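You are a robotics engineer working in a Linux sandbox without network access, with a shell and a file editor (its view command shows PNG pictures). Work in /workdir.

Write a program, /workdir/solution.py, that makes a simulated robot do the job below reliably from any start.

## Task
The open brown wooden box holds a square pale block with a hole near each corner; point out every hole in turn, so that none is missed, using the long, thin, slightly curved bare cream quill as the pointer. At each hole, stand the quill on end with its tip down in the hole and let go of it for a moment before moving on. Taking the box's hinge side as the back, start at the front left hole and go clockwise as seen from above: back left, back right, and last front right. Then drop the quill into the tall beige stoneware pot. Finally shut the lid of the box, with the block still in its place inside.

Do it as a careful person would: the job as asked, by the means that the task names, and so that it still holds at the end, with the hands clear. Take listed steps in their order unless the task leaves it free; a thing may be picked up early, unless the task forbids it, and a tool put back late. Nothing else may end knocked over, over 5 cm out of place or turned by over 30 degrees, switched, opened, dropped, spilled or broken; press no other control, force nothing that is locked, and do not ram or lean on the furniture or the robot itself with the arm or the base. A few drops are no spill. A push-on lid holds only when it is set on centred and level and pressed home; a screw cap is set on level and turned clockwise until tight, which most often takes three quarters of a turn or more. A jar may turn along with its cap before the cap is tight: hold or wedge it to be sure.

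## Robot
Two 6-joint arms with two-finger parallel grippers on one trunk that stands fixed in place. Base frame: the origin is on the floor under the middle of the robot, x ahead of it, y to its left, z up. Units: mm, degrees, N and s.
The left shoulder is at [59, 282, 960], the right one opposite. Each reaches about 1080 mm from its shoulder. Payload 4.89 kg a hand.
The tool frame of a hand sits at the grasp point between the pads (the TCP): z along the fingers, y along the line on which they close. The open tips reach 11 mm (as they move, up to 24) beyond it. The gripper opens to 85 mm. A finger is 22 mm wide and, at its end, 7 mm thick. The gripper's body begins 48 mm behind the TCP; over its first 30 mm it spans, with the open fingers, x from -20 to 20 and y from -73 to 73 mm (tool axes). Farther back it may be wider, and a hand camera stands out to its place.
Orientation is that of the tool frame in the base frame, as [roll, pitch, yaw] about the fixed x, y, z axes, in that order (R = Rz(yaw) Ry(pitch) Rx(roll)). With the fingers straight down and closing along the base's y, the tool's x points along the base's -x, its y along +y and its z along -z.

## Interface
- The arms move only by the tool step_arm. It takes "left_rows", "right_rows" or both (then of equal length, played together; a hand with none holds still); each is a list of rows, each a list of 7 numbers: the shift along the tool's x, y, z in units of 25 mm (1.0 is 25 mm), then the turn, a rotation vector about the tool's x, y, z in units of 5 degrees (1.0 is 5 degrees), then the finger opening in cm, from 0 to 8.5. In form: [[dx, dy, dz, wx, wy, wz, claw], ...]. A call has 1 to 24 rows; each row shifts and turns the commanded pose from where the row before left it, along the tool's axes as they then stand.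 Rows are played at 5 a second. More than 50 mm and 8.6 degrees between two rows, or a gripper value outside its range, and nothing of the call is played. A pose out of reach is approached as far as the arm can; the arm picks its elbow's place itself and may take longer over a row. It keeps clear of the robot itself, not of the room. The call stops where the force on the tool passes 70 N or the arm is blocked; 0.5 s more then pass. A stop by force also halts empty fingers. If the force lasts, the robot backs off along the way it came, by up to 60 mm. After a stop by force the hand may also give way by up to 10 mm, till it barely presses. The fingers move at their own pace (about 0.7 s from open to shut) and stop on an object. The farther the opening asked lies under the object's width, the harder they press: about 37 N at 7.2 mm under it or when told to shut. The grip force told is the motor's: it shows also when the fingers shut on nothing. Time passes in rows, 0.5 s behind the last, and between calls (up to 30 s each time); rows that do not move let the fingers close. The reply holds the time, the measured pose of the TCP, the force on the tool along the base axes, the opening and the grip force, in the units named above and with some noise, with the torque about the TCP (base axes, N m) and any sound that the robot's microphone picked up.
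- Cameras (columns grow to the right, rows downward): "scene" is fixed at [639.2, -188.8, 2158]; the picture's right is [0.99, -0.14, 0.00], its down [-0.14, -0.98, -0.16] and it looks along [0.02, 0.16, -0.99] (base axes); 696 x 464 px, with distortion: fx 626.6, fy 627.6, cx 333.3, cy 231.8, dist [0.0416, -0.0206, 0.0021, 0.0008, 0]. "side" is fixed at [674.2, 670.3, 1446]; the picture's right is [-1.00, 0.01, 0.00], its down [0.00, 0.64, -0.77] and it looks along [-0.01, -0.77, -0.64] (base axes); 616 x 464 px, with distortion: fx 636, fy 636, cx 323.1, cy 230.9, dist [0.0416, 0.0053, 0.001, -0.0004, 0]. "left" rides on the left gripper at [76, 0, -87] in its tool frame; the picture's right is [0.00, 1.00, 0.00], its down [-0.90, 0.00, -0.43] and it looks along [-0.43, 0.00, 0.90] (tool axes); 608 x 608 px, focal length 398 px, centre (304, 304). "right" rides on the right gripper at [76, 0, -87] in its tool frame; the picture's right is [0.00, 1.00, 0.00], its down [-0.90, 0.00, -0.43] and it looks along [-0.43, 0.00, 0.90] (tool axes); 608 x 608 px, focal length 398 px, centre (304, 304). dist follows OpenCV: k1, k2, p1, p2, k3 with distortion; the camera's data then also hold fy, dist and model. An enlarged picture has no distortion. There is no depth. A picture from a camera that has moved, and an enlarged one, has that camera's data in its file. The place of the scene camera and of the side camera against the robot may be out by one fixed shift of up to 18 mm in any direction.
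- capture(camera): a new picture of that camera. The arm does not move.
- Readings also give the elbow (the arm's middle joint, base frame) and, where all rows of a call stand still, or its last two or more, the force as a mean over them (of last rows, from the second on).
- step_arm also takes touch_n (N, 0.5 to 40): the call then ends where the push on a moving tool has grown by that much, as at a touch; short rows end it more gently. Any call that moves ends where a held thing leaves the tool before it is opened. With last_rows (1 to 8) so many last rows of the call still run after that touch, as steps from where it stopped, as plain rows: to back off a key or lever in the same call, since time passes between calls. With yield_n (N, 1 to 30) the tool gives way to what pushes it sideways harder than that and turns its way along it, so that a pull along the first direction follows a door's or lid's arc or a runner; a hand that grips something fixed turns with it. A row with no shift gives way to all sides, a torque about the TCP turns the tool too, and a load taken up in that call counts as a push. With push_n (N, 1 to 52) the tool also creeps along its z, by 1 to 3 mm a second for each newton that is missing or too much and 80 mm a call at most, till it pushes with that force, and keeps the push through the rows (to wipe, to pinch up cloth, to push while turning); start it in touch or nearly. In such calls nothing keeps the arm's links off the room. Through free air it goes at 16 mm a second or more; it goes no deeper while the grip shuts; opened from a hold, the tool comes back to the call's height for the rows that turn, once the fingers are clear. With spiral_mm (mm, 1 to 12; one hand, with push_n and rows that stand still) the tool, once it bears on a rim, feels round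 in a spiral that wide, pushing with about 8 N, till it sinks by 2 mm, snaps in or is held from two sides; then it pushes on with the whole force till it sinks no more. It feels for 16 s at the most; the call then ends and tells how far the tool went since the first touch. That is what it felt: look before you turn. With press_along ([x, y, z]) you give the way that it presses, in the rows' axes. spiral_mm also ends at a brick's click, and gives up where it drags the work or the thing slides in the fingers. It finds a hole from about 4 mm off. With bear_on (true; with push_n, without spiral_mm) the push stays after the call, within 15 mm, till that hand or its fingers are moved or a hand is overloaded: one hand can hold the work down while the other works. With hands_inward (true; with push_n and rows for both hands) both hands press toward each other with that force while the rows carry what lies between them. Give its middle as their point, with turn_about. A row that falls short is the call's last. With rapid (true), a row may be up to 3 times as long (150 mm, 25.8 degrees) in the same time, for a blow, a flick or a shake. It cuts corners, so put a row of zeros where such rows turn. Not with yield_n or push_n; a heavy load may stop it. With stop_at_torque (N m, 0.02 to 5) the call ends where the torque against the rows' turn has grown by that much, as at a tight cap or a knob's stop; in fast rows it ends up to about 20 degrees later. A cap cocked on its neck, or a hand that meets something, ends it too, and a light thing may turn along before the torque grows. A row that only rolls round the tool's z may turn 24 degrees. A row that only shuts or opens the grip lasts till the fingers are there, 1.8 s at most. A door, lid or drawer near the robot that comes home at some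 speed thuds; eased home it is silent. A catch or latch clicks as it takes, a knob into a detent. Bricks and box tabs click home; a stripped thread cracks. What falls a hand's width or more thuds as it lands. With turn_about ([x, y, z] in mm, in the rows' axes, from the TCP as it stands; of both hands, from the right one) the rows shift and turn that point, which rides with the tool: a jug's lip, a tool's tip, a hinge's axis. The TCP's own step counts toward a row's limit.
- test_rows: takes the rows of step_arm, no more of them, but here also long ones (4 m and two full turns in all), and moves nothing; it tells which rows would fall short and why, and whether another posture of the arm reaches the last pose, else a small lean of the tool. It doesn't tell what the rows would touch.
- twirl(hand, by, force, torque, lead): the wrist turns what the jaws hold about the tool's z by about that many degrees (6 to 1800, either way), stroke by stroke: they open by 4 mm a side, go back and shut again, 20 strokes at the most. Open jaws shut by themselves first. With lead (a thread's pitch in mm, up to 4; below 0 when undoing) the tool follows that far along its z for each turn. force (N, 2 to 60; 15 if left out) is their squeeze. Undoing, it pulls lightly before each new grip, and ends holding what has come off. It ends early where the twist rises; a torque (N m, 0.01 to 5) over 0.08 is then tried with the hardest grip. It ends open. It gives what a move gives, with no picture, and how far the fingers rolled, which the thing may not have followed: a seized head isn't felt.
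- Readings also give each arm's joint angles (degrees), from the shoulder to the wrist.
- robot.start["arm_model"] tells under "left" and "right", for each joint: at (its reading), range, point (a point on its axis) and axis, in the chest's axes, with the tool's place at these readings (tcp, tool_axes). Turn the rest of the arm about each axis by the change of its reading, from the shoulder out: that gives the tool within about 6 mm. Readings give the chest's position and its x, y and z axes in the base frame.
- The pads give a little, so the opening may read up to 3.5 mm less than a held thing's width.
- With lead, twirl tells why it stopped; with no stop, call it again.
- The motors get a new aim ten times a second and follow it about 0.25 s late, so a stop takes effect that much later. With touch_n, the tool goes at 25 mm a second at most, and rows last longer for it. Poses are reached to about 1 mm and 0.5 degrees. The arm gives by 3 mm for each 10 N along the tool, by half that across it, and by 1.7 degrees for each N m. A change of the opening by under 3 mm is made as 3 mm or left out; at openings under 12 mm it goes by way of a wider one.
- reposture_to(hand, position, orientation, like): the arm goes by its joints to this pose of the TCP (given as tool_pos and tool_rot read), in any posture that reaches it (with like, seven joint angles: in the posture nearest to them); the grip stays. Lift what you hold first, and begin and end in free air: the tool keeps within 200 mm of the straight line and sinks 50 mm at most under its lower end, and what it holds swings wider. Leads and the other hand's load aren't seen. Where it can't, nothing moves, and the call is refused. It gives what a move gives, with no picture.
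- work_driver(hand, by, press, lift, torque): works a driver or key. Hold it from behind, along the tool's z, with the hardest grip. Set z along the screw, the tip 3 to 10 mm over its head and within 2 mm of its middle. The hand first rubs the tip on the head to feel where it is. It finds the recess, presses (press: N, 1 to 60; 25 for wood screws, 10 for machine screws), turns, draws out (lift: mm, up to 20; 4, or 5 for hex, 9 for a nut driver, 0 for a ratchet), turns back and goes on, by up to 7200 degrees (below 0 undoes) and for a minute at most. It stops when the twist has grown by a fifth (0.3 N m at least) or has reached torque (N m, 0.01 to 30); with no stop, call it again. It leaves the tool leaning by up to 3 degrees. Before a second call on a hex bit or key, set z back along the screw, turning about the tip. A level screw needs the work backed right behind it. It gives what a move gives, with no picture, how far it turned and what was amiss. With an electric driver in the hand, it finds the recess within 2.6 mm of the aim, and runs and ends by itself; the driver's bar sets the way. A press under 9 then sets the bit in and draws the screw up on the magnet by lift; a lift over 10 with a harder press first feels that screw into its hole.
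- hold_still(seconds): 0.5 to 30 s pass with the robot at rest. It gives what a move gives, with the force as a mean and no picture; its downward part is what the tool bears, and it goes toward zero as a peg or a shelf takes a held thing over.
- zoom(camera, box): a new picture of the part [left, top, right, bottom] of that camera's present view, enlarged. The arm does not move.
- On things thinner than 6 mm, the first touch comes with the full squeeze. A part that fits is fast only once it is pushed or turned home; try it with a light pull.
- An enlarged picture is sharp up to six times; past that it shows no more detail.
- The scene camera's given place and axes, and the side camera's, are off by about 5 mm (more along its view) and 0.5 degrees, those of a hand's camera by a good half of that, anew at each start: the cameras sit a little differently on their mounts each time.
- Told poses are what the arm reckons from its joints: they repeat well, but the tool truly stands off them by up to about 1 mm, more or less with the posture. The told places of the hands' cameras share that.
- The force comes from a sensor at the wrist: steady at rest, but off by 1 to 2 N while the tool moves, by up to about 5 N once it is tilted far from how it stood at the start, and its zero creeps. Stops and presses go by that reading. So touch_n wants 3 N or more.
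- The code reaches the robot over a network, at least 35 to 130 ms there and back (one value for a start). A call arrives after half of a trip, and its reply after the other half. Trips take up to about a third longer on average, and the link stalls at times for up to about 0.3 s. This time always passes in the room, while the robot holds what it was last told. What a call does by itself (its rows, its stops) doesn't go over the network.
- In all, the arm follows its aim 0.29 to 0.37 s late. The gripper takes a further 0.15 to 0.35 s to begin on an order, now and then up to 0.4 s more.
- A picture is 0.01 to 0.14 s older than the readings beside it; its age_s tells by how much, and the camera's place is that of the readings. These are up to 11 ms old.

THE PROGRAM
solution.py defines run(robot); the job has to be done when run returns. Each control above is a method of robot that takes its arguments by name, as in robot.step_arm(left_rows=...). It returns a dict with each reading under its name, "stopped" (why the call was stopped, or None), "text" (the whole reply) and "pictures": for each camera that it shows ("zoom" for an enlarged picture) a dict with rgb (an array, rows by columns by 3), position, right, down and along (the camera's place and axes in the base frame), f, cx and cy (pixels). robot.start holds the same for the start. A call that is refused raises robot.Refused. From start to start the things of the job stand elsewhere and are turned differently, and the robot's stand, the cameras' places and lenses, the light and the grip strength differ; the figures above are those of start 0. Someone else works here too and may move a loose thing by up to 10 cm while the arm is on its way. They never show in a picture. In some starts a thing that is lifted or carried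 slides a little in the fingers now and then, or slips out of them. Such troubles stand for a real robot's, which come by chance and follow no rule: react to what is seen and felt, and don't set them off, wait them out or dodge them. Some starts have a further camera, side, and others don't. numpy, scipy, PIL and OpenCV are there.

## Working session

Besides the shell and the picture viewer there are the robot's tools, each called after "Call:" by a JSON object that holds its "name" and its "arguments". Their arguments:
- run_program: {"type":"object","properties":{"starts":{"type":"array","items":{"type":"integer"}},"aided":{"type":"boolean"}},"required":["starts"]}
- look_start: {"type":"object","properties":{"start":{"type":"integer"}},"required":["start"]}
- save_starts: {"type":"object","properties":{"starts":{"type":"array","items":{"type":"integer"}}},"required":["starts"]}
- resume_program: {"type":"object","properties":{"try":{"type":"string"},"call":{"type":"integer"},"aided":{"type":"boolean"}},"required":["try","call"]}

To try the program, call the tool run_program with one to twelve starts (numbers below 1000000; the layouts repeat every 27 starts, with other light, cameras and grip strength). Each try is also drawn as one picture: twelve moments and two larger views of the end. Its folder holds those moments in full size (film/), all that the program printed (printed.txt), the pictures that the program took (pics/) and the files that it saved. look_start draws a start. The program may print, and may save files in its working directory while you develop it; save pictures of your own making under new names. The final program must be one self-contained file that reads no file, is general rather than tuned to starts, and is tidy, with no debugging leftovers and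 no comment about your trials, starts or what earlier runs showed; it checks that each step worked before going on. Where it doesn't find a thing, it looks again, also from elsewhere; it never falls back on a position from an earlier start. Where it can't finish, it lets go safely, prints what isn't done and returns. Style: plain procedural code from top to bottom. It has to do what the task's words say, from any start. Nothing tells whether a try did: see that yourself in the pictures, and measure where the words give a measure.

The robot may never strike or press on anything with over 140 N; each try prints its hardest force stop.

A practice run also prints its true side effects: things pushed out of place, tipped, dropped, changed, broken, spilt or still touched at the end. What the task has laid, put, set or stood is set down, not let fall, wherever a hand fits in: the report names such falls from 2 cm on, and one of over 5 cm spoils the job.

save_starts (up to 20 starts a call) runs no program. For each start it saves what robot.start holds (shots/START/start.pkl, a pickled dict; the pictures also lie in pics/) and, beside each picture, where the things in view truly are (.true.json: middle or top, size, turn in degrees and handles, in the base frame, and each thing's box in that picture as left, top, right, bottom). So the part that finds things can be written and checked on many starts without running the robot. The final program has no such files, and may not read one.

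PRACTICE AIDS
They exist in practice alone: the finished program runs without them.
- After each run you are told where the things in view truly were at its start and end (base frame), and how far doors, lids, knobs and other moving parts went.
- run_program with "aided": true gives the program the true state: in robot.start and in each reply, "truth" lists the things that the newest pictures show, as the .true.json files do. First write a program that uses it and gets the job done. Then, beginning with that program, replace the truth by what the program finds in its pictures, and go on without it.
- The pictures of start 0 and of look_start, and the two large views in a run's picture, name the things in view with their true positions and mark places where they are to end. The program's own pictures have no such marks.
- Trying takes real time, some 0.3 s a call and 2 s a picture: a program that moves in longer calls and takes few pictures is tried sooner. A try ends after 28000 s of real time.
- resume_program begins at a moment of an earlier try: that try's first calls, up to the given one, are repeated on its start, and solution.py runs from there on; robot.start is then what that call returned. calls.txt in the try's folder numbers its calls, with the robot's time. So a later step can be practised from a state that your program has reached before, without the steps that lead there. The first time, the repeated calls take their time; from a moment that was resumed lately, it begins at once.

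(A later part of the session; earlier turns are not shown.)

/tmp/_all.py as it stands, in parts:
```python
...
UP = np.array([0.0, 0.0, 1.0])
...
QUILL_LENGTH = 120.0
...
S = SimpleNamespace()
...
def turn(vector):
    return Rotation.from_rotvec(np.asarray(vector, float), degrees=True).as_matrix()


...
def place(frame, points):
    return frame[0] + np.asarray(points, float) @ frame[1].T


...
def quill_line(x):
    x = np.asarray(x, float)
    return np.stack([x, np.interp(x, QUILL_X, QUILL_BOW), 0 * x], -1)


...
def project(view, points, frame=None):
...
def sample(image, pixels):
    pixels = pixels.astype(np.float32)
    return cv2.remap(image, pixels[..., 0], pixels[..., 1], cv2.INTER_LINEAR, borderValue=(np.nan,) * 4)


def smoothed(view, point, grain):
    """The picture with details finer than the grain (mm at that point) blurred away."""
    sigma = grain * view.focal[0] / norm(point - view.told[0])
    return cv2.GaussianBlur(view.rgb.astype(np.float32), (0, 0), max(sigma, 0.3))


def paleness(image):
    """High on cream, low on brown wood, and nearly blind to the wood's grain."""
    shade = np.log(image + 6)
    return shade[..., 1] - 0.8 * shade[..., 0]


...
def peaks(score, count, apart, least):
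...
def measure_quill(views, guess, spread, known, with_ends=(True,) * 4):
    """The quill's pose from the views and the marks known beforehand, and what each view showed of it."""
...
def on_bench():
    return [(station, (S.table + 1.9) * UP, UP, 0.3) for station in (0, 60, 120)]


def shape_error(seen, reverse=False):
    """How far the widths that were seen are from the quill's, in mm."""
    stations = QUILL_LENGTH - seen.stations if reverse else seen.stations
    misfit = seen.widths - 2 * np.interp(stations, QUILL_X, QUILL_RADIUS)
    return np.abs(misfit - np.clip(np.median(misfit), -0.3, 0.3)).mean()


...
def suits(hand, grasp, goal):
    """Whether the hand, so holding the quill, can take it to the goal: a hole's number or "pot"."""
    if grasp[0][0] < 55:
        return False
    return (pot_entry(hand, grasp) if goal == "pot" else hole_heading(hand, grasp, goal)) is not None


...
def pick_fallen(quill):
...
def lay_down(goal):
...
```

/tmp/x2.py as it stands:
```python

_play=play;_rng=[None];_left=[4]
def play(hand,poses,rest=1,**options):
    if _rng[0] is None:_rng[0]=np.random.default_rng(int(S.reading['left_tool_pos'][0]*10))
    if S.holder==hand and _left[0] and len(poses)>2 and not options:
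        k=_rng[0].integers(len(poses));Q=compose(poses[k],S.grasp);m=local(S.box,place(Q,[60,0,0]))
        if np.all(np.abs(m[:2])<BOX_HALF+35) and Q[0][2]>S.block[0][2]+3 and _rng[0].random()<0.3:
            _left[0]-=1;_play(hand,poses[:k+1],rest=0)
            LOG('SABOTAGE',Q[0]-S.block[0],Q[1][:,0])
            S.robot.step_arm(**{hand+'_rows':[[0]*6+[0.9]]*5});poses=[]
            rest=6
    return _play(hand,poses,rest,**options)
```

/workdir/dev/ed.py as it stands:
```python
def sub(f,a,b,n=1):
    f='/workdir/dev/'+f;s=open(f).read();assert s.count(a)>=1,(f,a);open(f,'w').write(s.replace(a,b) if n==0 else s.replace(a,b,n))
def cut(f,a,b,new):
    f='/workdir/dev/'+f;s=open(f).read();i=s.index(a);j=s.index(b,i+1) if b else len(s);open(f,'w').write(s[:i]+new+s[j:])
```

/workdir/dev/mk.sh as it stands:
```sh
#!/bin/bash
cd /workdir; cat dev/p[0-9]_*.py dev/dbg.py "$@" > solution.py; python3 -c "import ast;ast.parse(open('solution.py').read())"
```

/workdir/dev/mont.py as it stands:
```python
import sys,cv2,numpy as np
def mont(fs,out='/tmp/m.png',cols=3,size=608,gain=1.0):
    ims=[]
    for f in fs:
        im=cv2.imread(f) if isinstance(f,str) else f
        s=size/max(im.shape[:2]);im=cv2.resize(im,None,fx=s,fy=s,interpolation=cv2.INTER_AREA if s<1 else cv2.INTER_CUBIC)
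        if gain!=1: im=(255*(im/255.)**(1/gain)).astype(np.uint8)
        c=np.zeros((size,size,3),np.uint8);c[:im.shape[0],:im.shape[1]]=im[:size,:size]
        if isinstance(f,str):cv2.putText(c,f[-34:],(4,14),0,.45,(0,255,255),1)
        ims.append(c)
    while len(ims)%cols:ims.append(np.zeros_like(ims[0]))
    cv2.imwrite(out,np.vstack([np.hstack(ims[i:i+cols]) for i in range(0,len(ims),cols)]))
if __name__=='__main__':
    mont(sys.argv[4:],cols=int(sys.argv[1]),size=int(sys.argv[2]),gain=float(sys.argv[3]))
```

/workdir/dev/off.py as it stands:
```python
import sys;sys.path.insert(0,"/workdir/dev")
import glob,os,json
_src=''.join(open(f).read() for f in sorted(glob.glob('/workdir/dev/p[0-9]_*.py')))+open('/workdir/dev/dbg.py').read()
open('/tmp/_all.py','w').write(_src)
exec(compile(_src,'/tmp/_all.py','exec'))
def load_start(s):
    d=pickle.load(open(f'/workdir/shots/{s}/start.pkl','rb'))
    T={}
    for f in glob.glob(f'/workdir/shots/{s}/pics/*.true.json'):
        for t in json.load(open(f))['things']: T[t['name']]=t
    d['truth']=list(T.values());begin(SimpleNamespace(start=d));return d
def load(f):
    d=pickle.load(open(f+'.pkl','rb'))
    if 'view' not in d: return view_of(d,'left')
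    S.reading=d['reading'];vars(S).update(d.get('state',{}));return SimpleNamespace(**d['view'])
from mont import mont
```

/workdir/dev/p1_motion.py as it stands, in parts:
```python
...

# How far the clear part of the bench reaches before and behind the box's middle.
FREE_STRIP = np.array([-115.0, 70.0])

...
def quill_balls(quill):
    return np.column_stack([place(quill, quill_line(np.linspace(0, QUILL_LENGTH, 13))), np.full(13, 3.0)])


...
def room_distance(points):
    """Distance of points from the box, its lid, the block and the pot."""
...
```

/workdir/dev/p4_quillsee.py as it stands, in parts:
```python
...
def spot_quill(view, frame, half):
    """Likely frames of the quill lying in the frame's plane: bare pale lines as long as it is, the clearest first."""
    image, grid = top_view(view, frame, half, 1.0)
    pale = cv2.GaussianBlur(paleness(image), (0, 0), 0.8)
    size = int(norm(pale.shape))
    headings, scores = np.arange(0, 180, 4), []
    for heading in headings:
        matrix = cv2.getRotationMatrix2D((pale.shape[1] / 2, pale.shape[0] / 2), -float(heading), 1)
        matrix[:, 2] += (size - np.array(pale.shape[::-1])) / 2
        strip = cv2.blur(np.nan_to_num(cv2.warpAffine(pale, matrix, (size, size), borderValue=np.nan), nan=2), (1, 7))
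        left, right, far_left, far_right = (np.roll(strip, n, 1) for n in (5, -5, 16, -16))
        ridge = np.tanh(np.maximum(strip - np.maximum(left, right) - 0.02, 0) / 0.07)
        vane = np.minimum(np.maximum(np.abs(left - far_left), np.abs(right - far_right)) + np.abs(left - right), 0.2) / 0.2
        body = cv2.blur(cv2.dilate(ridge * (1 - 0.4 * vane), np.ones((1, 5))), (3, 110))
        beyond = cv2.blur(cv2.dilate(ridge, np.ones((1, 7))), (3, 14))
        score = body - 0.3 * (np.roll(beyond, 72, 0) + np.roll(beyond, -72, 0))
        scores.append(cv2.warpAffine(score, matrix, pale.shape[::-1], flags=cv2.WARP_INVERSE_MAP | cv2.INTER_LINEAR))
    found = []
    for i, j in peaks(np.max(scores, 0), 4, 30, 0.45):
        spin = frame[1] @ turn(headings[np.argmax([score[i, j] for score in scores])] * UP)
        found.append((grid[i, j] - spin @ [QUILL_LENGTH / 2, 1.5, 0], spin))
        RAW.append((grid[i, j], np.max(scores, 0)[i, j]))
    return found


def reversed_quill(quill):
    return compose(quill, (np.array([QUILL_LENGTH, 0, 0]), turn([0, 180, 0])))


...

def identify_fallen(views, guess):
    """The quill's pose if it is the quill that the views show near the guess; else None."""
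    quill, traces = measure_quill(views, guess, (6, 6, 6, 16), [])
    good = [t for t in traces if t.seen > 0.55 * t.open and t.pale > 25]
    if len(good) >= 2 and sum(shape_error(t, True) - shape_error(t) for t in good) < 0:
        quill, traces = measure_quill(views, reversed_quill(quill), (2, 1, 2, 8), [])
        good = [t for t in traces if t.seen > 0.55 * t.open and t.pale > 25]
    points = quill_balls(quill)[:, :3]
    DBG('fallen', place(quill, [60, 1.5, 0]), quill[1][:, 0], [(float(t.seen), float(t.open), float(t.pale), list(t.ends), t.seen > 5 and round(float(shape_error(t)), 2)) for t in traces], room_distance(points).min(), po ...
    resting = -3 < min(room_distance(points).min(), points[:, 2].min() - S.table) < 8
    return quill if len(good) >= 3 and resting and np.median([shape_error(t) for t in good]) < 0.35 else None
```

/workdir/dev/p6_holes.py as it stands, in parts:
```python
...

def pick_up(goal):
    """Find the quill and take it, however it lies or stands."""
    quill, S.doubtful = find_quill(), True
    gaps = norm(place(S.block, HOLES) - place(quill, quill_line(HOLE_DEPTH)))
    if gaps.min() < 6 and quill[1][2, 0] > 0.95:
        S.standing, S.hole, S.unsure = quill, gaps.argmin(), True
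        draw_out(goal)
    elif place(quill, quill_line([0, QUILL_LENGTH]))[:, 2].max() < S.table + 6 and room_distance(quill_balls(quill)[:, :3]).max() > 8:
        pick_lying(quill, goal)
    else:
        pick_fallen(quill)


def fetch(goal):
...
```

```bash
cd /workdir; grep -E " (ident|TROUBLE|TRUTH|grip|laid|search) " runs/021_start17/log.txt | cut -c1-170 | head -60; cat /tmp/v.py
```

```text
99 ident 021 [1082.59  220.09  761.54] 123.34 109.0 115.5 [] 0.64
99 ident 022 [983.5  -51.34 761.53] 149.19 114.5 116.0 [0.01] 0.57
99 ident 023 [1054.26  272.55  761.54] 112.7 75.0 116.0 [0.02] 0.49
99 ident 024 [1009.27  -93.69  761.58] -131.03 77.0 87.5 [0.01] 0.3
105 ident 026 [ 637.99 -176.27  761.54] 76.24 116.0 116.0 [0.63 0.25] 0.14
105 grip left (100.0, 20, 0)
214 TROUBLE point_out the quill has left the fingers
214 TRUTH ([810.0, 178.0, 830.0], -11.0, 78)
244 search 042 043 044 045
251 ident 047 [1087.37  211.15  761.53] -53.87 112.0 115.5 [] 0.98
251 ident 048 [1066.4   245.85  761.54] -58.66 113.0 115.5 [] 0.94
251 ident 049 [1077.99   -0.31  761.65] 37.53 100.0 100.0 [] 0.47
251 ident 050 [832.   241.   761.54] 92.0 0.0 5.5 [] False
263 ident 052 [1081.95  221.28  761.52] 123.15 109.0 115.5 [] 0.66
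263 ident 053 [985.62 -52.6  761.53] 149.52 109.0 114.0 [] 0.52
263 ident 054 [1058.6   263.29  761.54] 117.06 97.0 115.5 [] 0.61
263 ident 055 [1000.71 -104.76  761.54] -129.85 69.0 77.0 [] 0.22
270 ident 057 [896.72 -27.82 761.54] 74.43 97.0 116.0 [0.03] 0.34
270 ident 058 [984.53 -51.96 761.59] 151.25 116.0 116.0 [0.02] 0.27
270 ident 059 [1025.   -334.    761.54] 0.0 7.5 26.5 [] 0.66
270 ident 060 [1035.84  -77.24  761.58] 155.18 103.5 116.0 [0.02] 0.53
285 ident 062 [1053.93 -330.64  761.55] 3.6 95.5 115.5 [] 1.2
285 ident 063 [1003.16  -97.88  761.46] -130.52 102.0 116.0 [0.] 0.38
285 ident 064 [1042.02 -292.43  761.54] 0.99 115.5 115.5 [] 0.59
285 ident 065 [969.    53.   761.54] 44.0 0.0 0.0 [] False
292 ident 067 [899.54 -24.37 761.53] 73.95 107.0 116.0 [0.05] 0.5
292 ident 068 [983.97 -51.85 761.53] 149.34 114.0 116.0 [0.01] 0.6
292 ident 069 [ 996.43 -107.44  761.71] -130.98 94.0 116.0 [0.] 0.19
292 ident 070 [890.58 -64.31 761.54] 78.13 91.5 115.5 [] 0.29
298 ident 072 [1090.65  208.51  761.53] -54.02 115.5 115.5 [] 0.74
298 ident 073 [1068.95  243.91  761.54] -58.4 112.0 115.5 [] 0.9
298 ident 074 [1094.16    8.09  762.64] -142.06 116.0 116.0 [0.] 0.22
298 ident 075 [841.   218.   761.54] 88.0 0.0 0.0 [] False
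306 ident 077 [1054.13 -330.92  761.55] 3.13 108.5 116.0 [0.09 0.03] 1.22
306 ident 078 [1005.32  -95.3   761.57] -131.61 100.0 116.0 [0.01] 0.15
306 ident 079 [1009.04  -60.94  761.52] -25.0 115.5 115.5 [] 0.28
306 ident 080 [1051.01 -292.44  761.54] 1.8 115.5 115.5 [] 0.73
312 ident 082 [852.   231.   761.54] 40.0 0.0 0.0 [] False
312 ident 083 [984.92 -49.92 761.6 ] 151.31 116.0 116.0 [0.02] 0.26
312 ident 084 [899.13 -28.54 761.54] 73.71 91.5 116.0 [0.02] 0.56
312 ident 085 [1019.5   -65.09  761.54] -24.03 116.0 116.0 [0.] 0.34
322 ident 087 [987.72 -52.26 761.57] 150.13 103.5 112.0 [0.02] 0.32
322 ident 088 [862.   207.   761.54] 20.0 3.0 21.0 [] False
322 ident 089 [863.98 243.05 761.54] 87.47 35.5 84.0 [] 0.63
322 ident 090 [755.   251.   761.54] 88.0 0.0 0.0 [] False
322 TROUBLE point_out the quill isn't found
322 TRUTH ([810.0, 178.0, 830.0], -11.0, 78)
344 search 094 095 096 097
371 TROUBLE point_out the fingers missed the quill
371 TRUTH ([815.0, 191.0, 830.0], -5.0, 87)
402 search 101 102 103 104
409 ident 106 [1082.37  221.54  761.53] 123.26 115.5 115.5 [] 0.77
409 ident 107 [1058.5   264.76  761.55] 115.49 97.0 101.0 [] 0.44
409 ident 108 [1078.15   -0.55  761.65] 37.37 105.0 105.0 [] 0.61
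409 ident 109 [837.05 141.16 761.54] 87.47 27.5 33.0 [] 0.64
421 ident 111 [1081.54  221.06  761.52] 123.11 109.5 115.5 [] 0.64
421 ident 112 [983.27 -52.   761.52] 149.1 113.5 116.0 [0.] 0.58
421 ident 113 [1058.52  263.23  761.54] 116.69 96.0 115.5 [] 0.63
421 ident 114 [ 999.52 -105.59  761.54] -129.79 68.0 75.5 [] 0.19
428 ident 116 [896.64 -26.45 761.54] 74.39 96.0 116.0 [0.02] 0.39
exec(open('/workdir/dev/off.py').read())
fs=sys.argv[4:];ims=[]
for f in fs:
    r,n=f.split(':');g=glob.glob(f'/workdir/runs/{r}/{int(n):03d}_*.png')[0];ims.append(g)
mont(ims,cols=int(sys.argv[1]),size=int(sys.argv[2]),gain=float(sys.argv[3]))
```

```bash
cd /workdir; grep -E " (ident|TROUBLE|TRUTH|grip|laid|search) " runs/021_start17/log.txt | cut -c1-170 | grep -B1 -E " grip " ; python3 /tmp/v.py 4 380 0.8 021_start17:25 021_start17:26 021_start17:57 021_start17:58 021_start17:74 021_start17:78 021_start17:83 021_start17:20
```

```text
105 ident 026 [ 637.99 -176.27  761.54] 76.24 116.0 116.0 [0.63 0.25] 0.14
105 grip left (100.0, 20, 0)
--
455 ident 132 [1093.9     8.    762.62] -141.83 116.0 116.0 [0.7  0.28] 0.21
455 grip right (110, 55, 0)
--
561 ident 183 [1016.85  -63.78  761.56] -24.44 116.0 116.0 [1.32 0.54] 0.27
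561 grip right (10, 25, 192)
--
648 ident 211 [747.09 -98.12 761.56] 144.27 116.0 116.0 [0.05] 0.24
648 grip left (100.0, 20, 0)
--
723 ident 254 [730.37 -86.85 761.55] 142.95 102.0 116.0 [0.02] 0.19
723 grip left (100.0, 20, 0)
--
814 ident 293 [729.05 -83.57 761.55] 140.53 99.5 116.0 [0.02] 0.22
814 grip left (100.0, 15, -6)
```

View /tmp/m.png

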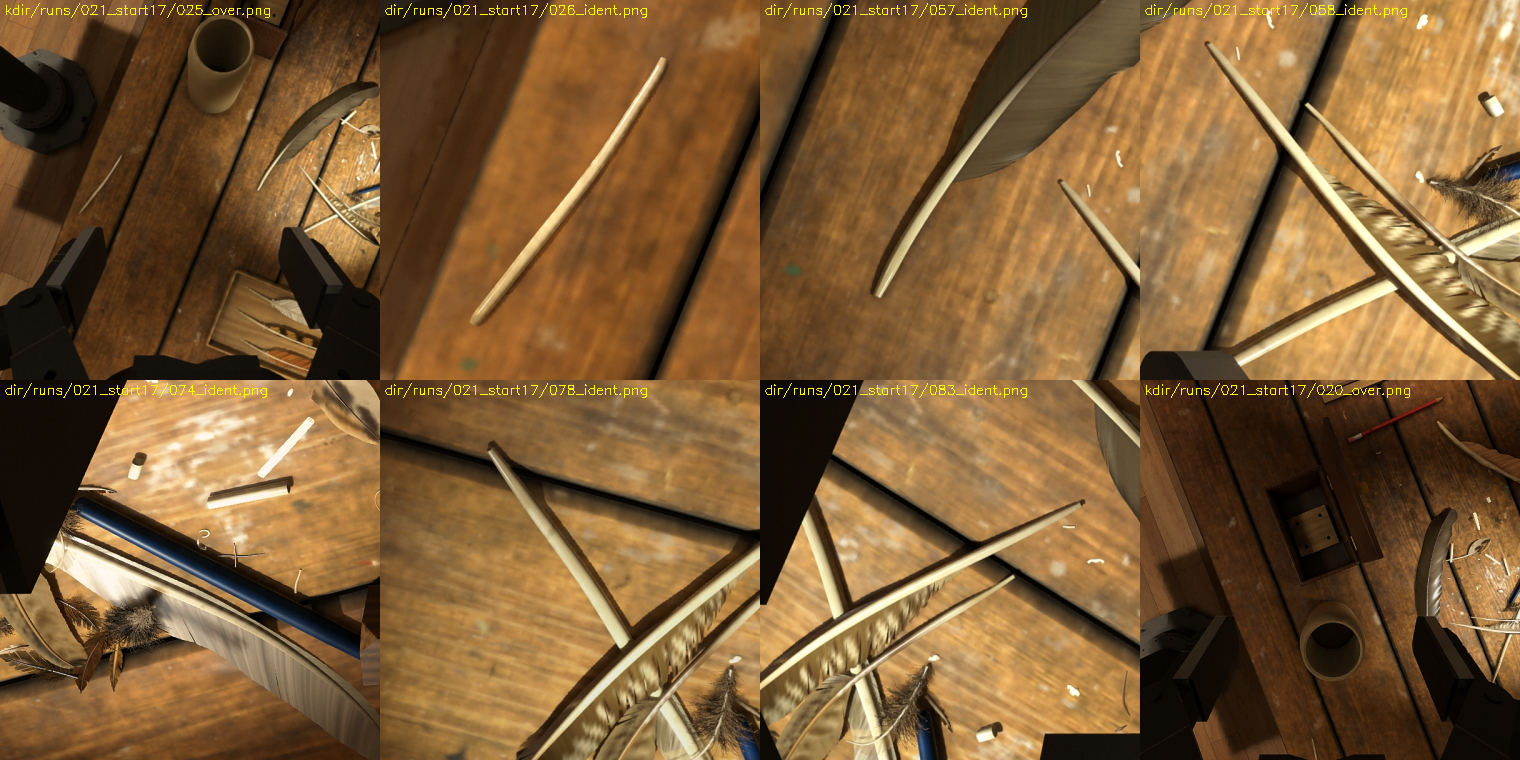

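```bash
cd /workdir; cat > /tmp/g.py <<'E'
exec(open('/workdir/dev/off.py').read())
for s in range(27):
    d=load_start(s);T={t['name']:t for t in d['truth']}
    if s==0:print(list(T))
    q=T.get('curved long quill');b=[t for n,t in T.items() if n=='first jig hole']
    if not q or not b:print(s,'missing');continue
    bx=b[0]['top'][0]+19
    p=T['stoneware feather pot']
    print(s,'box',bx,b[0]['top'][1]-19,'quill rel x',round(q['centre'][0]-bx),'y',round(q['centre'][1]),'yaw',q['yaw'],'pot',round(p['centre'][0]-bx),p['centre'][1])
E
python3 /tmp/g.py
```

```text
['curved long quill', 'first jig hole', 'third jig hole', 'fourth jig hole', 'second jig hole', 'stoneware feather pot', 'chair box lid']
0 box 830.0 150.0 quill rel x -114 y 117 yaw -86.0 pot 0 -304.0
1 box 830.0 250.0 quill rel x -23 y 91 yaw -81.0 pot -52 -77.0
2 box 880.0 200.0 quill rel x -149 y 15 yaw -76.0 pot -69 -158.0
3 box 780.0 150.0 quill rel x -10 y -152 yaw -180.0 pot 19 -315.0
4 box 830.0 200.0 quill rel x 9 y -55 yaw 37.0 pot -135 -189.0
5 box 780.0 250.0 quill rel x -98 y 106 yaw 26.0 pot -5 -81.0
6 box 880.0 200.0 quill rel x -157 y -129 yaw -98.0 pot 37 -386.0
7 box 830.0 200.0 quill rel x -128 y -178 yaw -136.0 pot -81 -331.0
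8 box 830.0 250.0 quill rel x 60 y -144 yaw 79.0 pot 34 -334.0
9 box 780.0 200.0 quill rel x -36 y -121 yaw -159.0 pot -117 -214.0
10 box 830.0 150.0 quill rel x -98 y -13 yaw 121.0 pot -37 -282.0
11 box 780.0 150.0 quill rel x -100 y -1 yaw -162.0 pot -67 -175.0
12 box 880.0 250.0 quill rel x -137 y 23 yaw -166.0 pot -96 -150.0
13 box 880.0 200.0 quill rel x -102 y 14 yaw -34.0 pot -84 -381.0
14 box 780.0 150.0 quill rel x 14 y -111 yaw -130.0 pot 26 -448.0
15 box 830.0 150.0 quill rel x -118 y 139 yaw 29.0 pot -45 -69.0
16 box 780.0 200.0 quill rel x -59 y 16 yaw 84.0 pot -60 -250.0
17 box 780.0 200.0 quill rel x -142 y -176 yaw 78.0 pot -29 44.0
18 box 830.0 150.0 quill rel x -48 y 6 yaw -59.0 pot -125 -292.0
19 box 830.0 200.0 quill rel x -105 y 125 yaw -58.0 pot 24 -283.0
20 box 830.0 200.0 quill rel x -70 y -193 yaw 79.0 pot -9 -373.0
21 box 830.0 200.0 quill rel x -68 y -15 yaw -150.0 pot 6 -124.0
22 box 830.0 150.0 quill rel x -32 y -100 yaw 160.0 pot -64 -12.0
23 box 830.0 200.0 quill rel x -118 y 99 yaw -55.0 pot -45 -356.0
24 box 830.0 200.0 quill rel x -129 y 72 yaw 54.0 pot -21 -336.0
25 box 780.0 200.0 quill rel x -91 y -204 yaw -173.0 pot -105 -120.0
26 box 830.0 250.0 quill rel x 1 y -66 yaw -121.0 pot -132 42.0
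```

```bash
cd /workdir; cat > /tmp/g.py <<'E'
exec(open('/workdir/dev/off.py').read())
import re,multiprocessing as mp
load_start(0)
def DBG(*a):pass
def bareness(view,quill):
    stations=np.arange(0,QUILL_LENGTH+1,2.0)
    img=smoothed(view,quill[0],0.8)
    sides=np.array([[0,y,0] for y in (-9,-7,-5,5,7,9)],float)
    P=place(quill,quill_line(stations)[:,None]+sides)
    g=sample(paleness(img),project(view,P))
    on=sample(paleness(img),project(view,place(quill,quill_line(stations))[:,None]))[:,0]
    ref=np.nanpercentile(g,20);c=np.nanmedian(on)-ref
    side=np.maximum(np.nanmedian(g[:,:3],1),np.nanmedian(g[:,3:],1))
    return c,np.nanmean((side-ref)>0.35*c),np.nanmean((side-ref)>0.5*c)
def one(a):
    d,n,c,h,l=a
    v=load(f'{d}/{n}_ident')
    if S.box is None:return None
    R=turn(h*UP);g=(c-R@[60,1.5,0],R)
    q,(s,)=measure_quill([v],g,(7,5,7,8),on_bench())
    if s.seen<95 or not s.ends:return None
    return (round(c[0]-S.box[0][0]),d[-11:],n,len(s.ends),round(shape_error(s),2),np.round(bareness(v,q),2),s.pale/s.open)
jobs=[]
for d in sorted(glob.glob('/workdir/runs/0[12][0-9]_start*')):
    if not os.path.exists(d+'/log.txt'):continue
    for l in open(d+'/log.txt').read().splitlines():
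        m=re.match(r'\d+ ident (\d+) \[(.*?)\] (\S+) (\S+) \S+ \[(.*?)\]',l)
        if m and float(m[4])>=95 and m[5].strip():jobs.append((d,m[1],np.array(m[2].split(),float),float(m[3]),l))
print(len(jobs))
with mp.Pool(2) as p:R=[r for r in p.map(one,jobs) if r]
pickle.dump(R,open('/tmp/bare.pkl','wb'))
R.sort(key=lambda r:r[0])
near=[r for r in R if r[0]<70];far=[r for r in R if r[0]>=70]
print(len(near),len(far))
for r in near:
    if r[5][1]>0.05 or r[4]>0.25 or r[5][0]<0.2:print('N',*r)
for r in far:
    if r[5][1]<0.25 or r[4]<0.25:print('F',*r)
E
time python3 /tmp/g.py 2>&1 | tail -90
```

```text
387
/tmp/g.py:13: RuntimeWarning: All-NaN slice encountered
  side=np.maximum(np.nanmedian(g[:,:3],1),np.nanmedian(g[:,3:],1))
/tmp/g.py:13: RuntimeWarning: All-NaN slice encountered
  side=np.maximum(np.nanmedian(g[:,:3],1),np.nanmedian(g[:,3:],1))
multiprocessing.pool.RemoteTraceback: 
"""
Traceback (most recent call last):
  File "/tmp/g.py", line 20, in one
    q,(s,)=measure_quill([v],g,(7,5,7,8),on_bench())
           ~~~~~~~~~~~~~^^^^^^^^^^^^^^^^^^^^^^^^^^^^
  File "/tmp/_all.py", line 920, in measure_quill
    traces = [trace(view, quill, reach, flag) for view, flag in zip(views, with_ends)]
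              ~~~~~^^^^^^^^^^^^^^^^^^^^^^^^^^
  File "/tmp/_all.py", line 865, in trace
    in_view = np.isfinite(strip[rows[:, 0], curve]) & ~hidden(view, centres)
                                                       ~~~~~~^^^^^^^^^^^^^^^
  File "/tmp/_all.py", line 827, in hidden
    balls = view.arms[norm(view.arms[:, :3] - eye) > view.arms[:, 3] + 20]
            ^^^^^^^^^
AttributeError: 'types.SimpleNamespace' object has no attribute 'arms'
"""

The above exception was the direct cause of the following exception:

Traceback (most recent call last):
  File "/tmp/g.py", line 30, in <module>
    with mp.Pool(2) as p:R=[r for r in p.map(one,jobs) if r]
                                       ~~~~~^^^^^^^^^^
AttributeError: 'types.SimpleNamespace' object has no attribute 'arms'
real	0m30.196s
user	0m54.139s
sys	0m3.999s
```

```bash
cd /workdir; sed -i "s/    if S.box is None:return None/    if not hasattr(v,'arms'):v.arms=np.array([[0,0,0,1.]])\n    if S.box is None:return None/" /tmp/g.py; time python3 -W ignore /tmp/g.py 2>&1 | tail -90
```

```text
387
130 218
N -161 /020_start2 089 2 0.12 [0.34 0.08 0.  ] 1.0
N -161 /020_start2 098 2 0.2 [0.23 0.36 0.2 ] 0.9913793103448276
N -158 /020_start2 107 1 0.25 [0.12 0.48 0.38] 0.875
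N -156 /020_start2 110 2 0.22 [0.15 0.39 0.31] 1.0
N -152 /019_start2 062 2 0.11 [0.35 0.08 0.  ] 1.0
N -147 /020_start2 031 2 0.15 [0.2  0.11 0.1 ] 1.0
N -145 /020_start2 056 2 0.11 [0.28 0.1  0.05] 1.0
N -143 /020_start2 046 2 0.24 [0.23 0.1  0.08] 1.0
N -141 /020_start2 041 2 0.21 [0.13 0.15 0.15] 1.0
N -135 /017_start7 058 2 0.12 [0.18 0.13 0.08] 1.0
N -117 017_start15 021 2 0.12 [0.35 0.07 0.02] 1.0
N -116 /017_start0 022 2 0.1 [0.37 0.07 0.  ] 1.0
N -115 /016_start0 024 2 0.12 [0.37 0.07 0.  ] 1.0
N -115 /021_start0 022 2 0.1 [0.37 0.07 0.  ] 1.0
N -114 /018_start0 019 2 0.1 [0.38 0.07 0.  ] 1.0
N -109 /017_start7 054 2 0.11 [0.28 0.16 0.11] 1.0
N -52 021_start17 216 1 0.32 [0.26 0.11 0.08] 0.8448275862068966
N -51 021_start17 293 1 0.21 [0.25 0.1  0.08] 0.8620689655172413
N -49 021_start17 254 2 0.19 [0.25 0.15 0.1 ] 0.9051724137931034
N -49 021_start17 276 2 0.46 [0.29 0.1  0.07] 0.8577586206896551
N -47 021_start17 236 1 0.51 [0.3  0.18 0.07] 0.8491379310344828
N -46 021_start17 202 1 0.54 [0.3  0.15 0.05] 0.8663793103448276
N -34 021_start17 213 1 0.43 [0.28 0.15 0.1 ] 0.9568965517241379
N -33 021_start17 246 1 0.26 [0.28 0.15 0.11] 1.0
N -33 021_start17 251 1 0.44 [0.28 0.16 0.11] 1.0
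N -32 021_start17 286 2 0.43 [0.29 0.15 0.11] 1.0
N -30 021_start17 266 1 0.31 [0.28 0.13 0.1 ] 0.978448275862069
N -11 /017_start3 022 2 0.23 [0.33 0.08 0.07] 1.0
N -10 /018_start3 019 2 0.25 [0.33 0.08 0.05] 1.0
N -10 /019_start3 019 2 0.22 [0.33 0.08 0.05] 1.0
N -10 /020_start3 019 2 0.24 [0.33 0.1  0.07] 1.0
N -9 /018_start3 022 2 0.15 [0.32 0.1  0.1 ] 1.0
N -9 /020_start3 130 2 0.15 [0.32 0.11 0.05] 1.0
N -8 /020_start3 031 2 0.14 [0.32 0.1  0.05] 1.0
N -7 /019_start3 030 2 0.16 [0.32 0.11 0.05] 1.0
N -6 /020_start3 040 2 0.12 [0.32 0.1  0.07] 1.0
N -6 /020_start3 049 2 0.11 [0.33 0.08 0.08] 1.0
N -5 /020_start3 067 2 0.13 [0.32 0.08 0.07] 1.0
N -5 /020_start3 157 2 0.18 [0.19 0.13 0.1 ] 1.0
N -4 /020_start3 058 2 0.1 [0.32 0.1  0.07] 1.0
N -4 /020_start3 148 2 0.12 [0.33 0.08 0.07] 1.0
N -2 021_start17 267 1 0.38 [0.09 0.85 0.74] 0.9330143540669856
N 1 /020_start3 082 2 0.12 [0.33 0.1  0.08] 1.0
N 6 /020_start3 170 2 0.17 [0.19 0.21 0.1 ] 1.0
N 8 /016_start4 029 2 0.11 [0.39 0.1  0.  ] 1.0
N 8 021_start17 188 1 0.72 [0.27 0.59 0.41] 0.8678414096916299
N 8 021_start17 214 1 0.58 [0.24 0.31 0.25] 0.8232758620689655
N 9 /015_start4 029 2 0.11 [0.39 0.07 0.  ] 1.0
N 9 /021_start4 027 2 0.11 [0.39 0.1  0.  ] 1.0
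N 10 /020_start3 179 2 0.16 [0.19 0.26 0.1 ] 1.0
N 15 021_start17 247 1 0.54 [0.29 0.28 0.18] 0.6163793103448276
N 16 /020_start3 097 2 0.12 [0.34 0.1  0.05] 1.0
N 23 /020_start3 195 2 0.16 [0.19 0.49 0.25] 1.0
N 23 021_start17 253 1 0.53 [0.28 0.33 0.18] 0.75
N 53 /017_start0 126 1 0.64 [0.34 0.62 0.57] 0.9827586206896551
N 53 /017_start0 131 1 0.33 [0.31 0.93 0.8 ] 0.9698275862068966
N 54 /017_start0 111 1 0.83 [0.33 0.62 0.62] 0.9956896551724138
F 82 /020_start3 121 2 0.15 [0.35 0.05 0.03] 1.0
F 83 /017_start8 053 2 0.11 [0.33 0.02 0.  ] 1.0
F 111 /017_start8 044 2 0.11 [0.39 0.31 0.  ] 1.0
F 114 /017_start8 034 1 0.19 [0.46 0.69 0.16] 0.9698492462311558
F 191 /017_start0 134 1 0.54 [0.27 0.2  0.1 ] 0.9568965517241379
F 198 /017_start8 033 1 0.46 [0.21 0.18 0.  ] 0.9796954314720813
F 198 /021_start0 065 1 0.21 [0.23 0.52 0.13] 0.9094827586206896
F 198 021_start13 051 1 0.41 [0.2 0.1 0. ] 0.9191919191919192
F 198 021_start13 068 1 0.34 [0.23 0.21 0.07] 0.8706896551724138
F 198 021_start13 100 1 0.44 [0.19 0.1  0.  ] 0.9090909090909091
F 198 021_start13 147 1 0.42 [0.2  0.15 0.  ] 0.9296482412060302
F 199 021_start13 163 1 0.35 [0.22 0.21 0.05] 0.8793103448275862
F 200 021_start13 116 1 0.37 [0.22 0.2  0.03] 0.8879310344827587
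F 206 /017_start3 039 1 0.22 [0.25 0.23 0.15] 0.9913793103448276
F 208 /021_start1 105 1 0.21 [0.13 0.44 0.26] 0.9609756097560975
F 208 /021_start1 157 1 0.24 [0.1  0.51 0.33] 0.964824120603015
F 223 021_start17 195 1 0.14 [0.24 0.44 0.15] 1.0
F 223 021_start17 197 1 0.49 [0.23 0.23 0.15] 1.0
F 223 021_start17 229 1 0.13 [0.24 0.41 0.15] 1.0
F 223 021_start17 269 1 0.16 [0.24 0.43 0.15] 1.0
F 223 021_start17 271 1 0.49 [0.23 0.23 0.15] 1.0
F 225 /017_start0 054 1 0.19 [0.23 0.8  0.61] 0.8836206896551724
F 226 /017_start0 099 2 0.22 [0.19 0.77 0.62] 0.8836206896551724
F 226 /021_start0 077 2 0.21 [0.21 0.77 0.61] 0.8879310344827587
F 226 /021_start0 125 1 0.23 [0.22 0.77 0.54] 0.8793103448275862
F 226 /021_start0 174 1 0.21 [0.22 0.75 0.56] 0.8836206896551724
F 226 021_start10 080 1 0.21 [0.23 0.75 0.49] 0.875
F 226 021_start17 177 1 0.22 [0.21 0.69 0.36] 0.8189655172413793
F 233 /021_start1 175 1 0.18 [0.31 1.   0.48] 1.0
F 314 021_start17 074 1 0.22 [0.02 0.85 0.82] 1.0
F 314 021_start17 132 2 0.2 [0.02 0.84 0.84] 1.0
real	0m31.367s
user	0m56.988s
sys	0m4.474s
```

```bash
cd /workdir; grep -H " LOST " runs/01[5-9]_*/log.txt runs/020_*/log.txt | sed 's/runs\///;s/\/log.txt//' | cut -c1-170 | sed 's/  */ /g' | head -50; ls runs | tail -50 | tr '\n' ' '
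```

```text
017_start0:135 LOST left stopped in row 8 (left hand): the held thing left the tool; the commanded pose is now the measured one [-282.27 139.88 165.36] [ 0.67 -0.71 0.
017_start0:301 LOST right stopped in row 10 (right hand): the held thing left the tool; the commanded pose is now the measured one [-18.09 19.04 162.45] [-0.01 0.05 1.
017_start3:143 LOST left stopped in row 18 (left hand): the held thing left the tool; the commanded pose is now the measured one [-77.72 59.64 103.68] [ 0.2 -0.03 0.98
017_start7:140 LOST left stopped in row 6 (left hand): the held thing left the tool; the commanded pose is now the measured one [ -82.24 -336.86 37.02] [-0.74 -0.67 -0.
017_start7:181 LOST left stopped in row 7 (left hand): the held thing left the tool; the commanded pose is now the measured one [ -81.37 -338.22 48.06] [-0.74 -0.67 -0.
017_start7:240 LOST left stopped in row 15 (left hand): the held thing left the tool; the commanded pose is now the measured one [-141.12 70.19 123.39] [ 0.35 -0.05 0
018_start10:261 LOST left stopped in row 10 (left hand): the held thing left the tool; the commanded pose is now the measured one [ -73.17 -219.86 52.96] [-0.39 0.92 -
018_start3:104 LOST left stopped in row 7 (left hand): the held thing left the tool; the commanded pose is now the measured one [ 49.32 -304.37 46.85] [-1. 0.03 0.
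019_start10:184 LOST left stopped in row 7 (left hand): the held thing left the tool; the commanded pose is now the measured one [ -65.86 -285.28 23.15] [-0.46 0.89 -0
019_start2:234 LOST left stopped in row 7 (left hand): the held thing left the tool; the commanded pose is now the measured one [-154.99 -123.2 47.93] [ 0.17 -0.99 0.
019_start2:556 LOST left stopped in row 7 (left hand): the held thing left the tool; the commanded pose is now the measured one [-178.39 -116.42 47.74] [ 0.42 -0.91 -0.
019_start3:135 LOST left stopped in row 7 (left hand): the held thing left the tool; the commanded pose is now the measured one [ 51.06 -307.07 46.35] [-1. 0.06 0.
019_start3:456 LOST left stopped in row 6 (left hand): the held thing left the tool; the commanded pose is now the measured one [ 53.95 -322.41 25.04] [-0.97 0.25 -0.
019_start3:527 LOST left stopped in row 24 (left hand): the held thing left the tool; the commanded pose is now the measured one [ 68.13 -217.28 31.09] [-0.9 -0.43 -0
019_start3:724 LOST left stopped in row 18 (left hand): the held thing left the tool; the commanded pose is now the measured one [ 84.59 -278.95 29.68] [-0.97 0.23 -0
019_start7:562 LOST left stopped in row 24 (left hand): the held thing left the tool; the commanded pose is now the measured one [ -62.9 -349.24 47.48] [-0.91 -0.42 -0
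020_start10:309 LOST left None [ -69.22 -217.56 46.9 ] [-0.45 0.89 -0. ]
020_start10:314 R 2.2 1 LOST 4.0 0.7 lift the_quill_has_left_t 0
020_start2:221 LOST left stopped in row 18 (left hand): the held thing left the tool; the commanded pose is now the measured one [-160.49 -123.67 17.21] [ 0.21 -0.98 0
020_start2:226 R 0.0 0 LOST 3.1 33.5 carry the_quill_has_left_t 9
020_start2:294 LOST left stopped in row 7 (left hand): the held thing left the tool; the commanded pose is now the measured one [-152.01 -114.62 47.19] [ 0.14 -0.99 0.
020_start2:300 R 2.2 0 LOST 3.1 33.7 lift the_quill_has_left_t 3
020_start2:469 LOST left stopped in row 10 (left hand): the held thing left the tool; the commanded pose is now the measured one [-146.42 -113.88 17.79] [ 0.15 -0.99 -0
020_start2:474 R 2.2 1 LOST 3.1 33.1 carry the_quill_has_left_t 16
020_start2:867 LOST left stopped in row 7 (left hand): the held thing left the tool; the commanded pose is now the measured one [-180.99 -96.11 47.37] [ 0.34 -0.94 0.
020_start2:872 R 2.2 0 LOST 2.8 33.6 lift the_quill_has_left_t 4
020_start2:1286 LOST left None [-209.5 -103.83 47.61] [ 0.63 -0.78 0. ]
020_start2:1291 R 2.2 1 LOST 2.0 0.3 lift the_quill_has_left_t 767
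020_start3:133 LOST left stopped in row 6 (left hand): the held thing left the tool; the commanded pose is now the measured one [ 50.1 -304.96 43.74] [-1. 0.04 -0.
020_start3:138 R 2.2 0 LOST 2.7 18.8 lift the_quill_has_left_t 2
020_start3:197 LOST left stopped in row 12 (left hand): the held thing left the tool; the commanded pose is now the measured one [ 50.81 -304.82 36.79] [-1. 0.02 0
020_start3:202 R 2.2 1 LOST 2.7 18.6 lift the_quill_has_left_t 12
020_start3:258 LOST left stopped in row 7 (left hand): the held thing left the tool; the commanded pose is now the measured one [ 52.24 -294.94 46.65] [-1. 0.05 0.
020_start3:262 R 2.2 0 LOST 3.2 19.1 lift the_quill_has_left_t 5
020_start3:397 LOST left stopped in row 8 (left hand): the held thing left the tool; the commanded pose is now the measured one [ 52.68 -296.3 13.62] [-1. -0.02 -0.
020_start3:402 R 0.0 1 LOST 2.7 19.1 lift the_quill_has_left_t 2
020_start3:488 LOST left stopped in row 7 (left hand): the held thing left the tool; the commanded pose is now the measured one [ 55.21 -297.59 47.8 ] [-1. -0. -0.]
020_start3:493 R 2.2 0 LOST 2.7 18.3 lift the_quill_has_left_t 8
020_start3:622 LOST left stopped in row 24 (left hand): the held thing left the tool; the commanded pose is now the measured one [ 55.01 -303.57 48.85] [-1. 0. -0.]
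020_start3:627 R 2.2 0 LOST 3.2 18.7 carry the_quill_has_left_t 5
020_start3:929 LOST left stopped in row 7 (left hand): the held thing left the tool; the commanded pose is now the measured one [ 73.64 -293.46 46.28] [-1. -0.1 0.
020_start3:934 R 0.0 0 LOST 3.2 19.2 lift the_quill_has_left_t 11
020_start3:1051 LOST left stopped in row 14 (left hand): the held thing left the tool; the commanded pose is now the measured one [ 74.98 -304.83 17.68] [-0.99 -0.12 -
020_start3:1056 R 0.0 0 LOST 3.2 18.5 carry the_quill_has_left_t 29
020_start3:1317 LOST left stopped in row 7 (left hand): the held thing left the tool; the commanded pose is now the measured one [ 85.73 -296.61 16.42] [-0.99 0.15 -0
020_start3:1322 R 0.0 0 LOST 2.7 18.8 carry the_quill_has_left_t 55
020_start3:1619 LOST left stopped in row 9 (left hand): the held thing left the tool; the commanded pose is now the measured one [ 52.26 -300.43 48.79] [-1. -0.02 -0
020_start3:1624 R 2.2 0 LOST 3.2 19.3 carry the_quill_has_left_t 3
020_start3:1683 LOST left stopped in row 8 (left hand): the held thing left the tool; the commanded pose is now the measured one [ 53.97 -296.88 14.95] [-1. -0.05 -0
020_start3:1688 R 2.2 1 LOST 3.2 19.1 lift the_quill_has_left_t 3
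006_start0 007_start0 008_start0 009_start0 010_start0 011_start0 012_start12 012_start14 012_start17 012_start22 012_start3 012_start8 013_start0 014_start0 015_start0 015_start4 016_start0 016_start1 016_start2 016_start4 016_start6 016_start9 017_start0 017_start10 017_start15 017_start17 017_start3 017_start5 017_start7 017_start8 018_start0 018_start10 018_start17 018_start3 018_start5 018_start7 019_start10 019_start2 019_start3 019_start7 020_start10 020_start2 020_start3 020_start7 021_start0 021_start1 021_start10 021_start13 021_start17 021_start4 
```

```bash
cd /workdir/dev; python3 - <<'E'
from ed import *
cut('p4_quillsee.py','def identify_fallen(views, guess):',None,'''def identify_fallen(views, guess):
    """The quill's pose, with the lower end taken for its tip, if the views show it near the guess; else None."""
    quill, traces = measure_quill(views, guess if guess[1][2, 0] > 0 else reversed_quill(guess), (6, 6, 6, 16), [])
    pale, points = np.array([t.pale for t in traces]), quill_balls(quill)[:, :3]
    DBG('fallen', place(quill, [60, 1.5, 0]), quill[1][:, 0], [(float(t.seen), float(t.open), float(t.pale), list(t.ends)) for t in traces], room_distance(points).min(), points[:, 2].min() - S.table)
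    whole = pale.sum() > 0.85 * sum(t.open for t in traces) and np.sum(pale > 50) >= 3 and sum(len(t.ends) for t in traces) >= 2
    resting = min(room_distance(points).min(), points[:, 2].min() - S.table) < 8
    return quill if whole and resting and points[6, 0] < S.box[0][0] + CLUTTER else None
''')
sub('p4_quillsee.py','''    found = []
    for i, j in peaks(np.max(scores, 0), 4, 30, 0.45):''','''    found = []
    for i, j in peaks(np.max(scores, 0) * (grid[..., 0] < S.box[0][0] + CLUTTER), 4, 30, 0.45):''')
sub('p1_motion.py','''# How far the clear part of the bench reaches before and behind the box's middle.
FREE_STRIP = np.array([-115.0, 70.0])''','''# How far the clear part of the bench reaches before and behind the box's middle, and where the heap of feathers begins.
FREE_STRIP, CLUTTER = np.array([-115.0, 70.0]), 170.0''')
sub('p6_holes.py','''        pick_fallen(quill)
''','''        pick_fallen(quill)
        lay_down(goal)
''')
sub('p6_holes.py','''            pick_up(goal)
        if suits(S.holder, S.grasp, goal):
            return S.holder
        lay_down(goal)
''','''            pick_up(goal)
        if S.holder is not None:
            if suits(S.holder, S.grasp, goal):
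                return S.holder
            lay_down(goal)
''')
E
grep -n "S.lost" *.py | cut -c1-160; grep -B3 -A6 "fingers missed" ../runs/021_start1/log.txt | head -30 | cut -c1-200
```

```text
p2_cam.py:143:    S.sightings, S.lost = [], None
p5_pick.py:96:    middle = S.block[0] if S.lost is None or norm((S.lost - S.block[0])[:2]) < 120 else np.array([*S.lost[:2], S.block[0][2]])
p5_pick.py:97:    in_box = S.lost is not None and np.all(np.abs(local(S.box, S.lost)[:2]) < BOX_HALF + 10)
p5_pick.py:99:    for count, view in enumerate(overviews(S.lost) if quill is None else ()):
p5_pick.py:101:        if quill is None and count == 2 and S.lost is not None and not in_box:
p5_pick.py:169:    S.holder, S.grasp, S.standing, S.lost = hand, grasp, None, None
p6_holes.py:95:        S.standing, S.lost = None, hole
p7_end.py:40:    if S.lost is not None and norm((S.lost - S.pot)[:2]) < 100 and seen_in_pot():
p7_end.py:62:    S.holder, S.lost = None, tip
p7_end.py:156:            S.lost = place(compose(pose_of(hand), S.grasp), [60, 0, 0])
98 grip left (100.0, 15, 6)
104 lying 022 [807.1   90.23 762.44] -83.22 116.0 116.0 [120.0, 0.0]
105 lying 023 [807.1   89.28 762.44] -83.09 116.0 116.0 [120.0, 0.0]
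119 TROUBLE point_out the fingers missed the quill
119 trouble 024
119 trouble 025
119 trouble 026
119 TRUTH ([814.0, 93.0, 762.0], -81.0, 0)
122 over 027
122 ident 028 [813.62  93.06 762.45] -83.07 116.0 116.0 [1.  0.3] 0.14
--
219 fallen [868.08 246.98 855.76] [-0.09 -0.95  0.29] [(64.5, 115.5, 0.0, [], 0.68), (94.0, 115.5, 79.5, [], 0.26), (112.0, 116.0, 73.5, [0.0], 0.68), (113.0, 115.5, 88.5, [], 0.3)] 3.09 76.72
219 fgrip 5.8 left [ 15.41 -48.34  93.66] [ 0.91 -0.14 -0.4 ] [ 0.06  0.97 -0.22]
238 reached [ 3.51 -0.95 -1.62] | left F [0.0, -3.1, -2.6] w 13.6 0.1
245 TROUBLE point_out the fingers missed the quill
245 trouble 044
245 trouble 045
245 trouble 046
245 TRUTH ([818.0, 261.0, 813.0], 176.0, 146)
277 search 047 048 049 050
277 fallen [819.58 260.33 814.18] [ 0.83 -0.01 -0.55] [(112.5, 116.0, 112.0, [0.0], 0.4), (112.5, 116.0, 98.0, [0.0], 0.39), (106.0, 116.0, 100.5, [0.0], 0.35), (104.5, 116.0, 103.5, [0.0], 0.35)] -1.
--
704 fallen [873.19 287.18 840.72] [-0.2  -0.79  0.58] [(38.5, 89.0, 12.5, [], 0.67), (100.5, 115.5, 87.5, [], 0.26), (84.5, 91.5, 53.0, [], 0.78), (78.0, 80.0, 74.5, [], 0.27)] 1.93 44.3
704 fgrip 4.83 left [18.39 -0.12 94.04] [ 0.87 -0.15 -0.46] [-0.07  0.9  -0.43]
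720 reached [ 2.52 -1.21 -2.09] | left F [-0.1, -3.7, -2.4] w 14.5 0.2
727 TROUBLE point_out the fingers missed the quill
727 trouble 196
727 trouble 197
727 trouble 198
727 TRUTH ([819.0, 231.0, 813.0], -175.0, 102)
```

```bash
cd /workdir; python3 /tmp/v.py 3 500 0.7 021_start1:22 021_start1:23 021_start1:24 021_start1:25 021_start1:26 021_start1:28; sed -n 1,400p runs/021_start1/calls.txt | awk '$0 ~ /t=1[01][0-9]|  1[01][0-9]\./' | head -20; head -5 runs/021_start1/calls.txt
```

```text
1 4.3 s step_arm
2 4.4 s capture
3 4.5 s capture
4 6.7 s zoom
5 10.9 s step_arm
```

View /tmp/m.png

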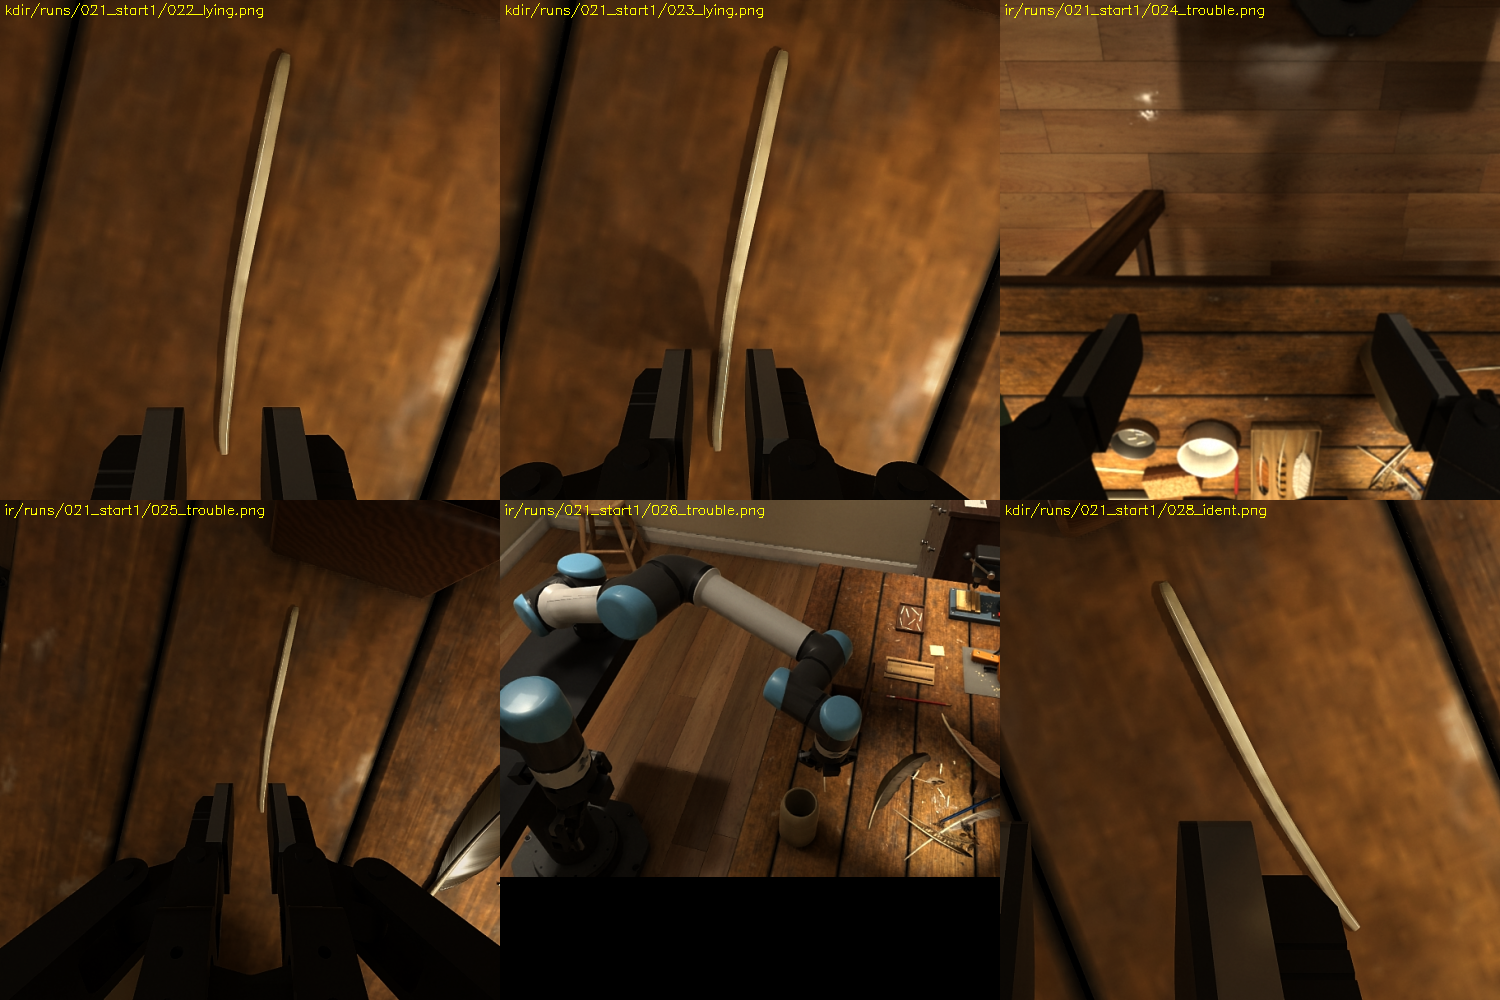

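```bash
cd /workdir; sed -i 's/_left=\[4\]/_left=[2]/' /tmp/x2.py; dev/mk.sh /tmp/x2.py
```

```text
(no output)
```

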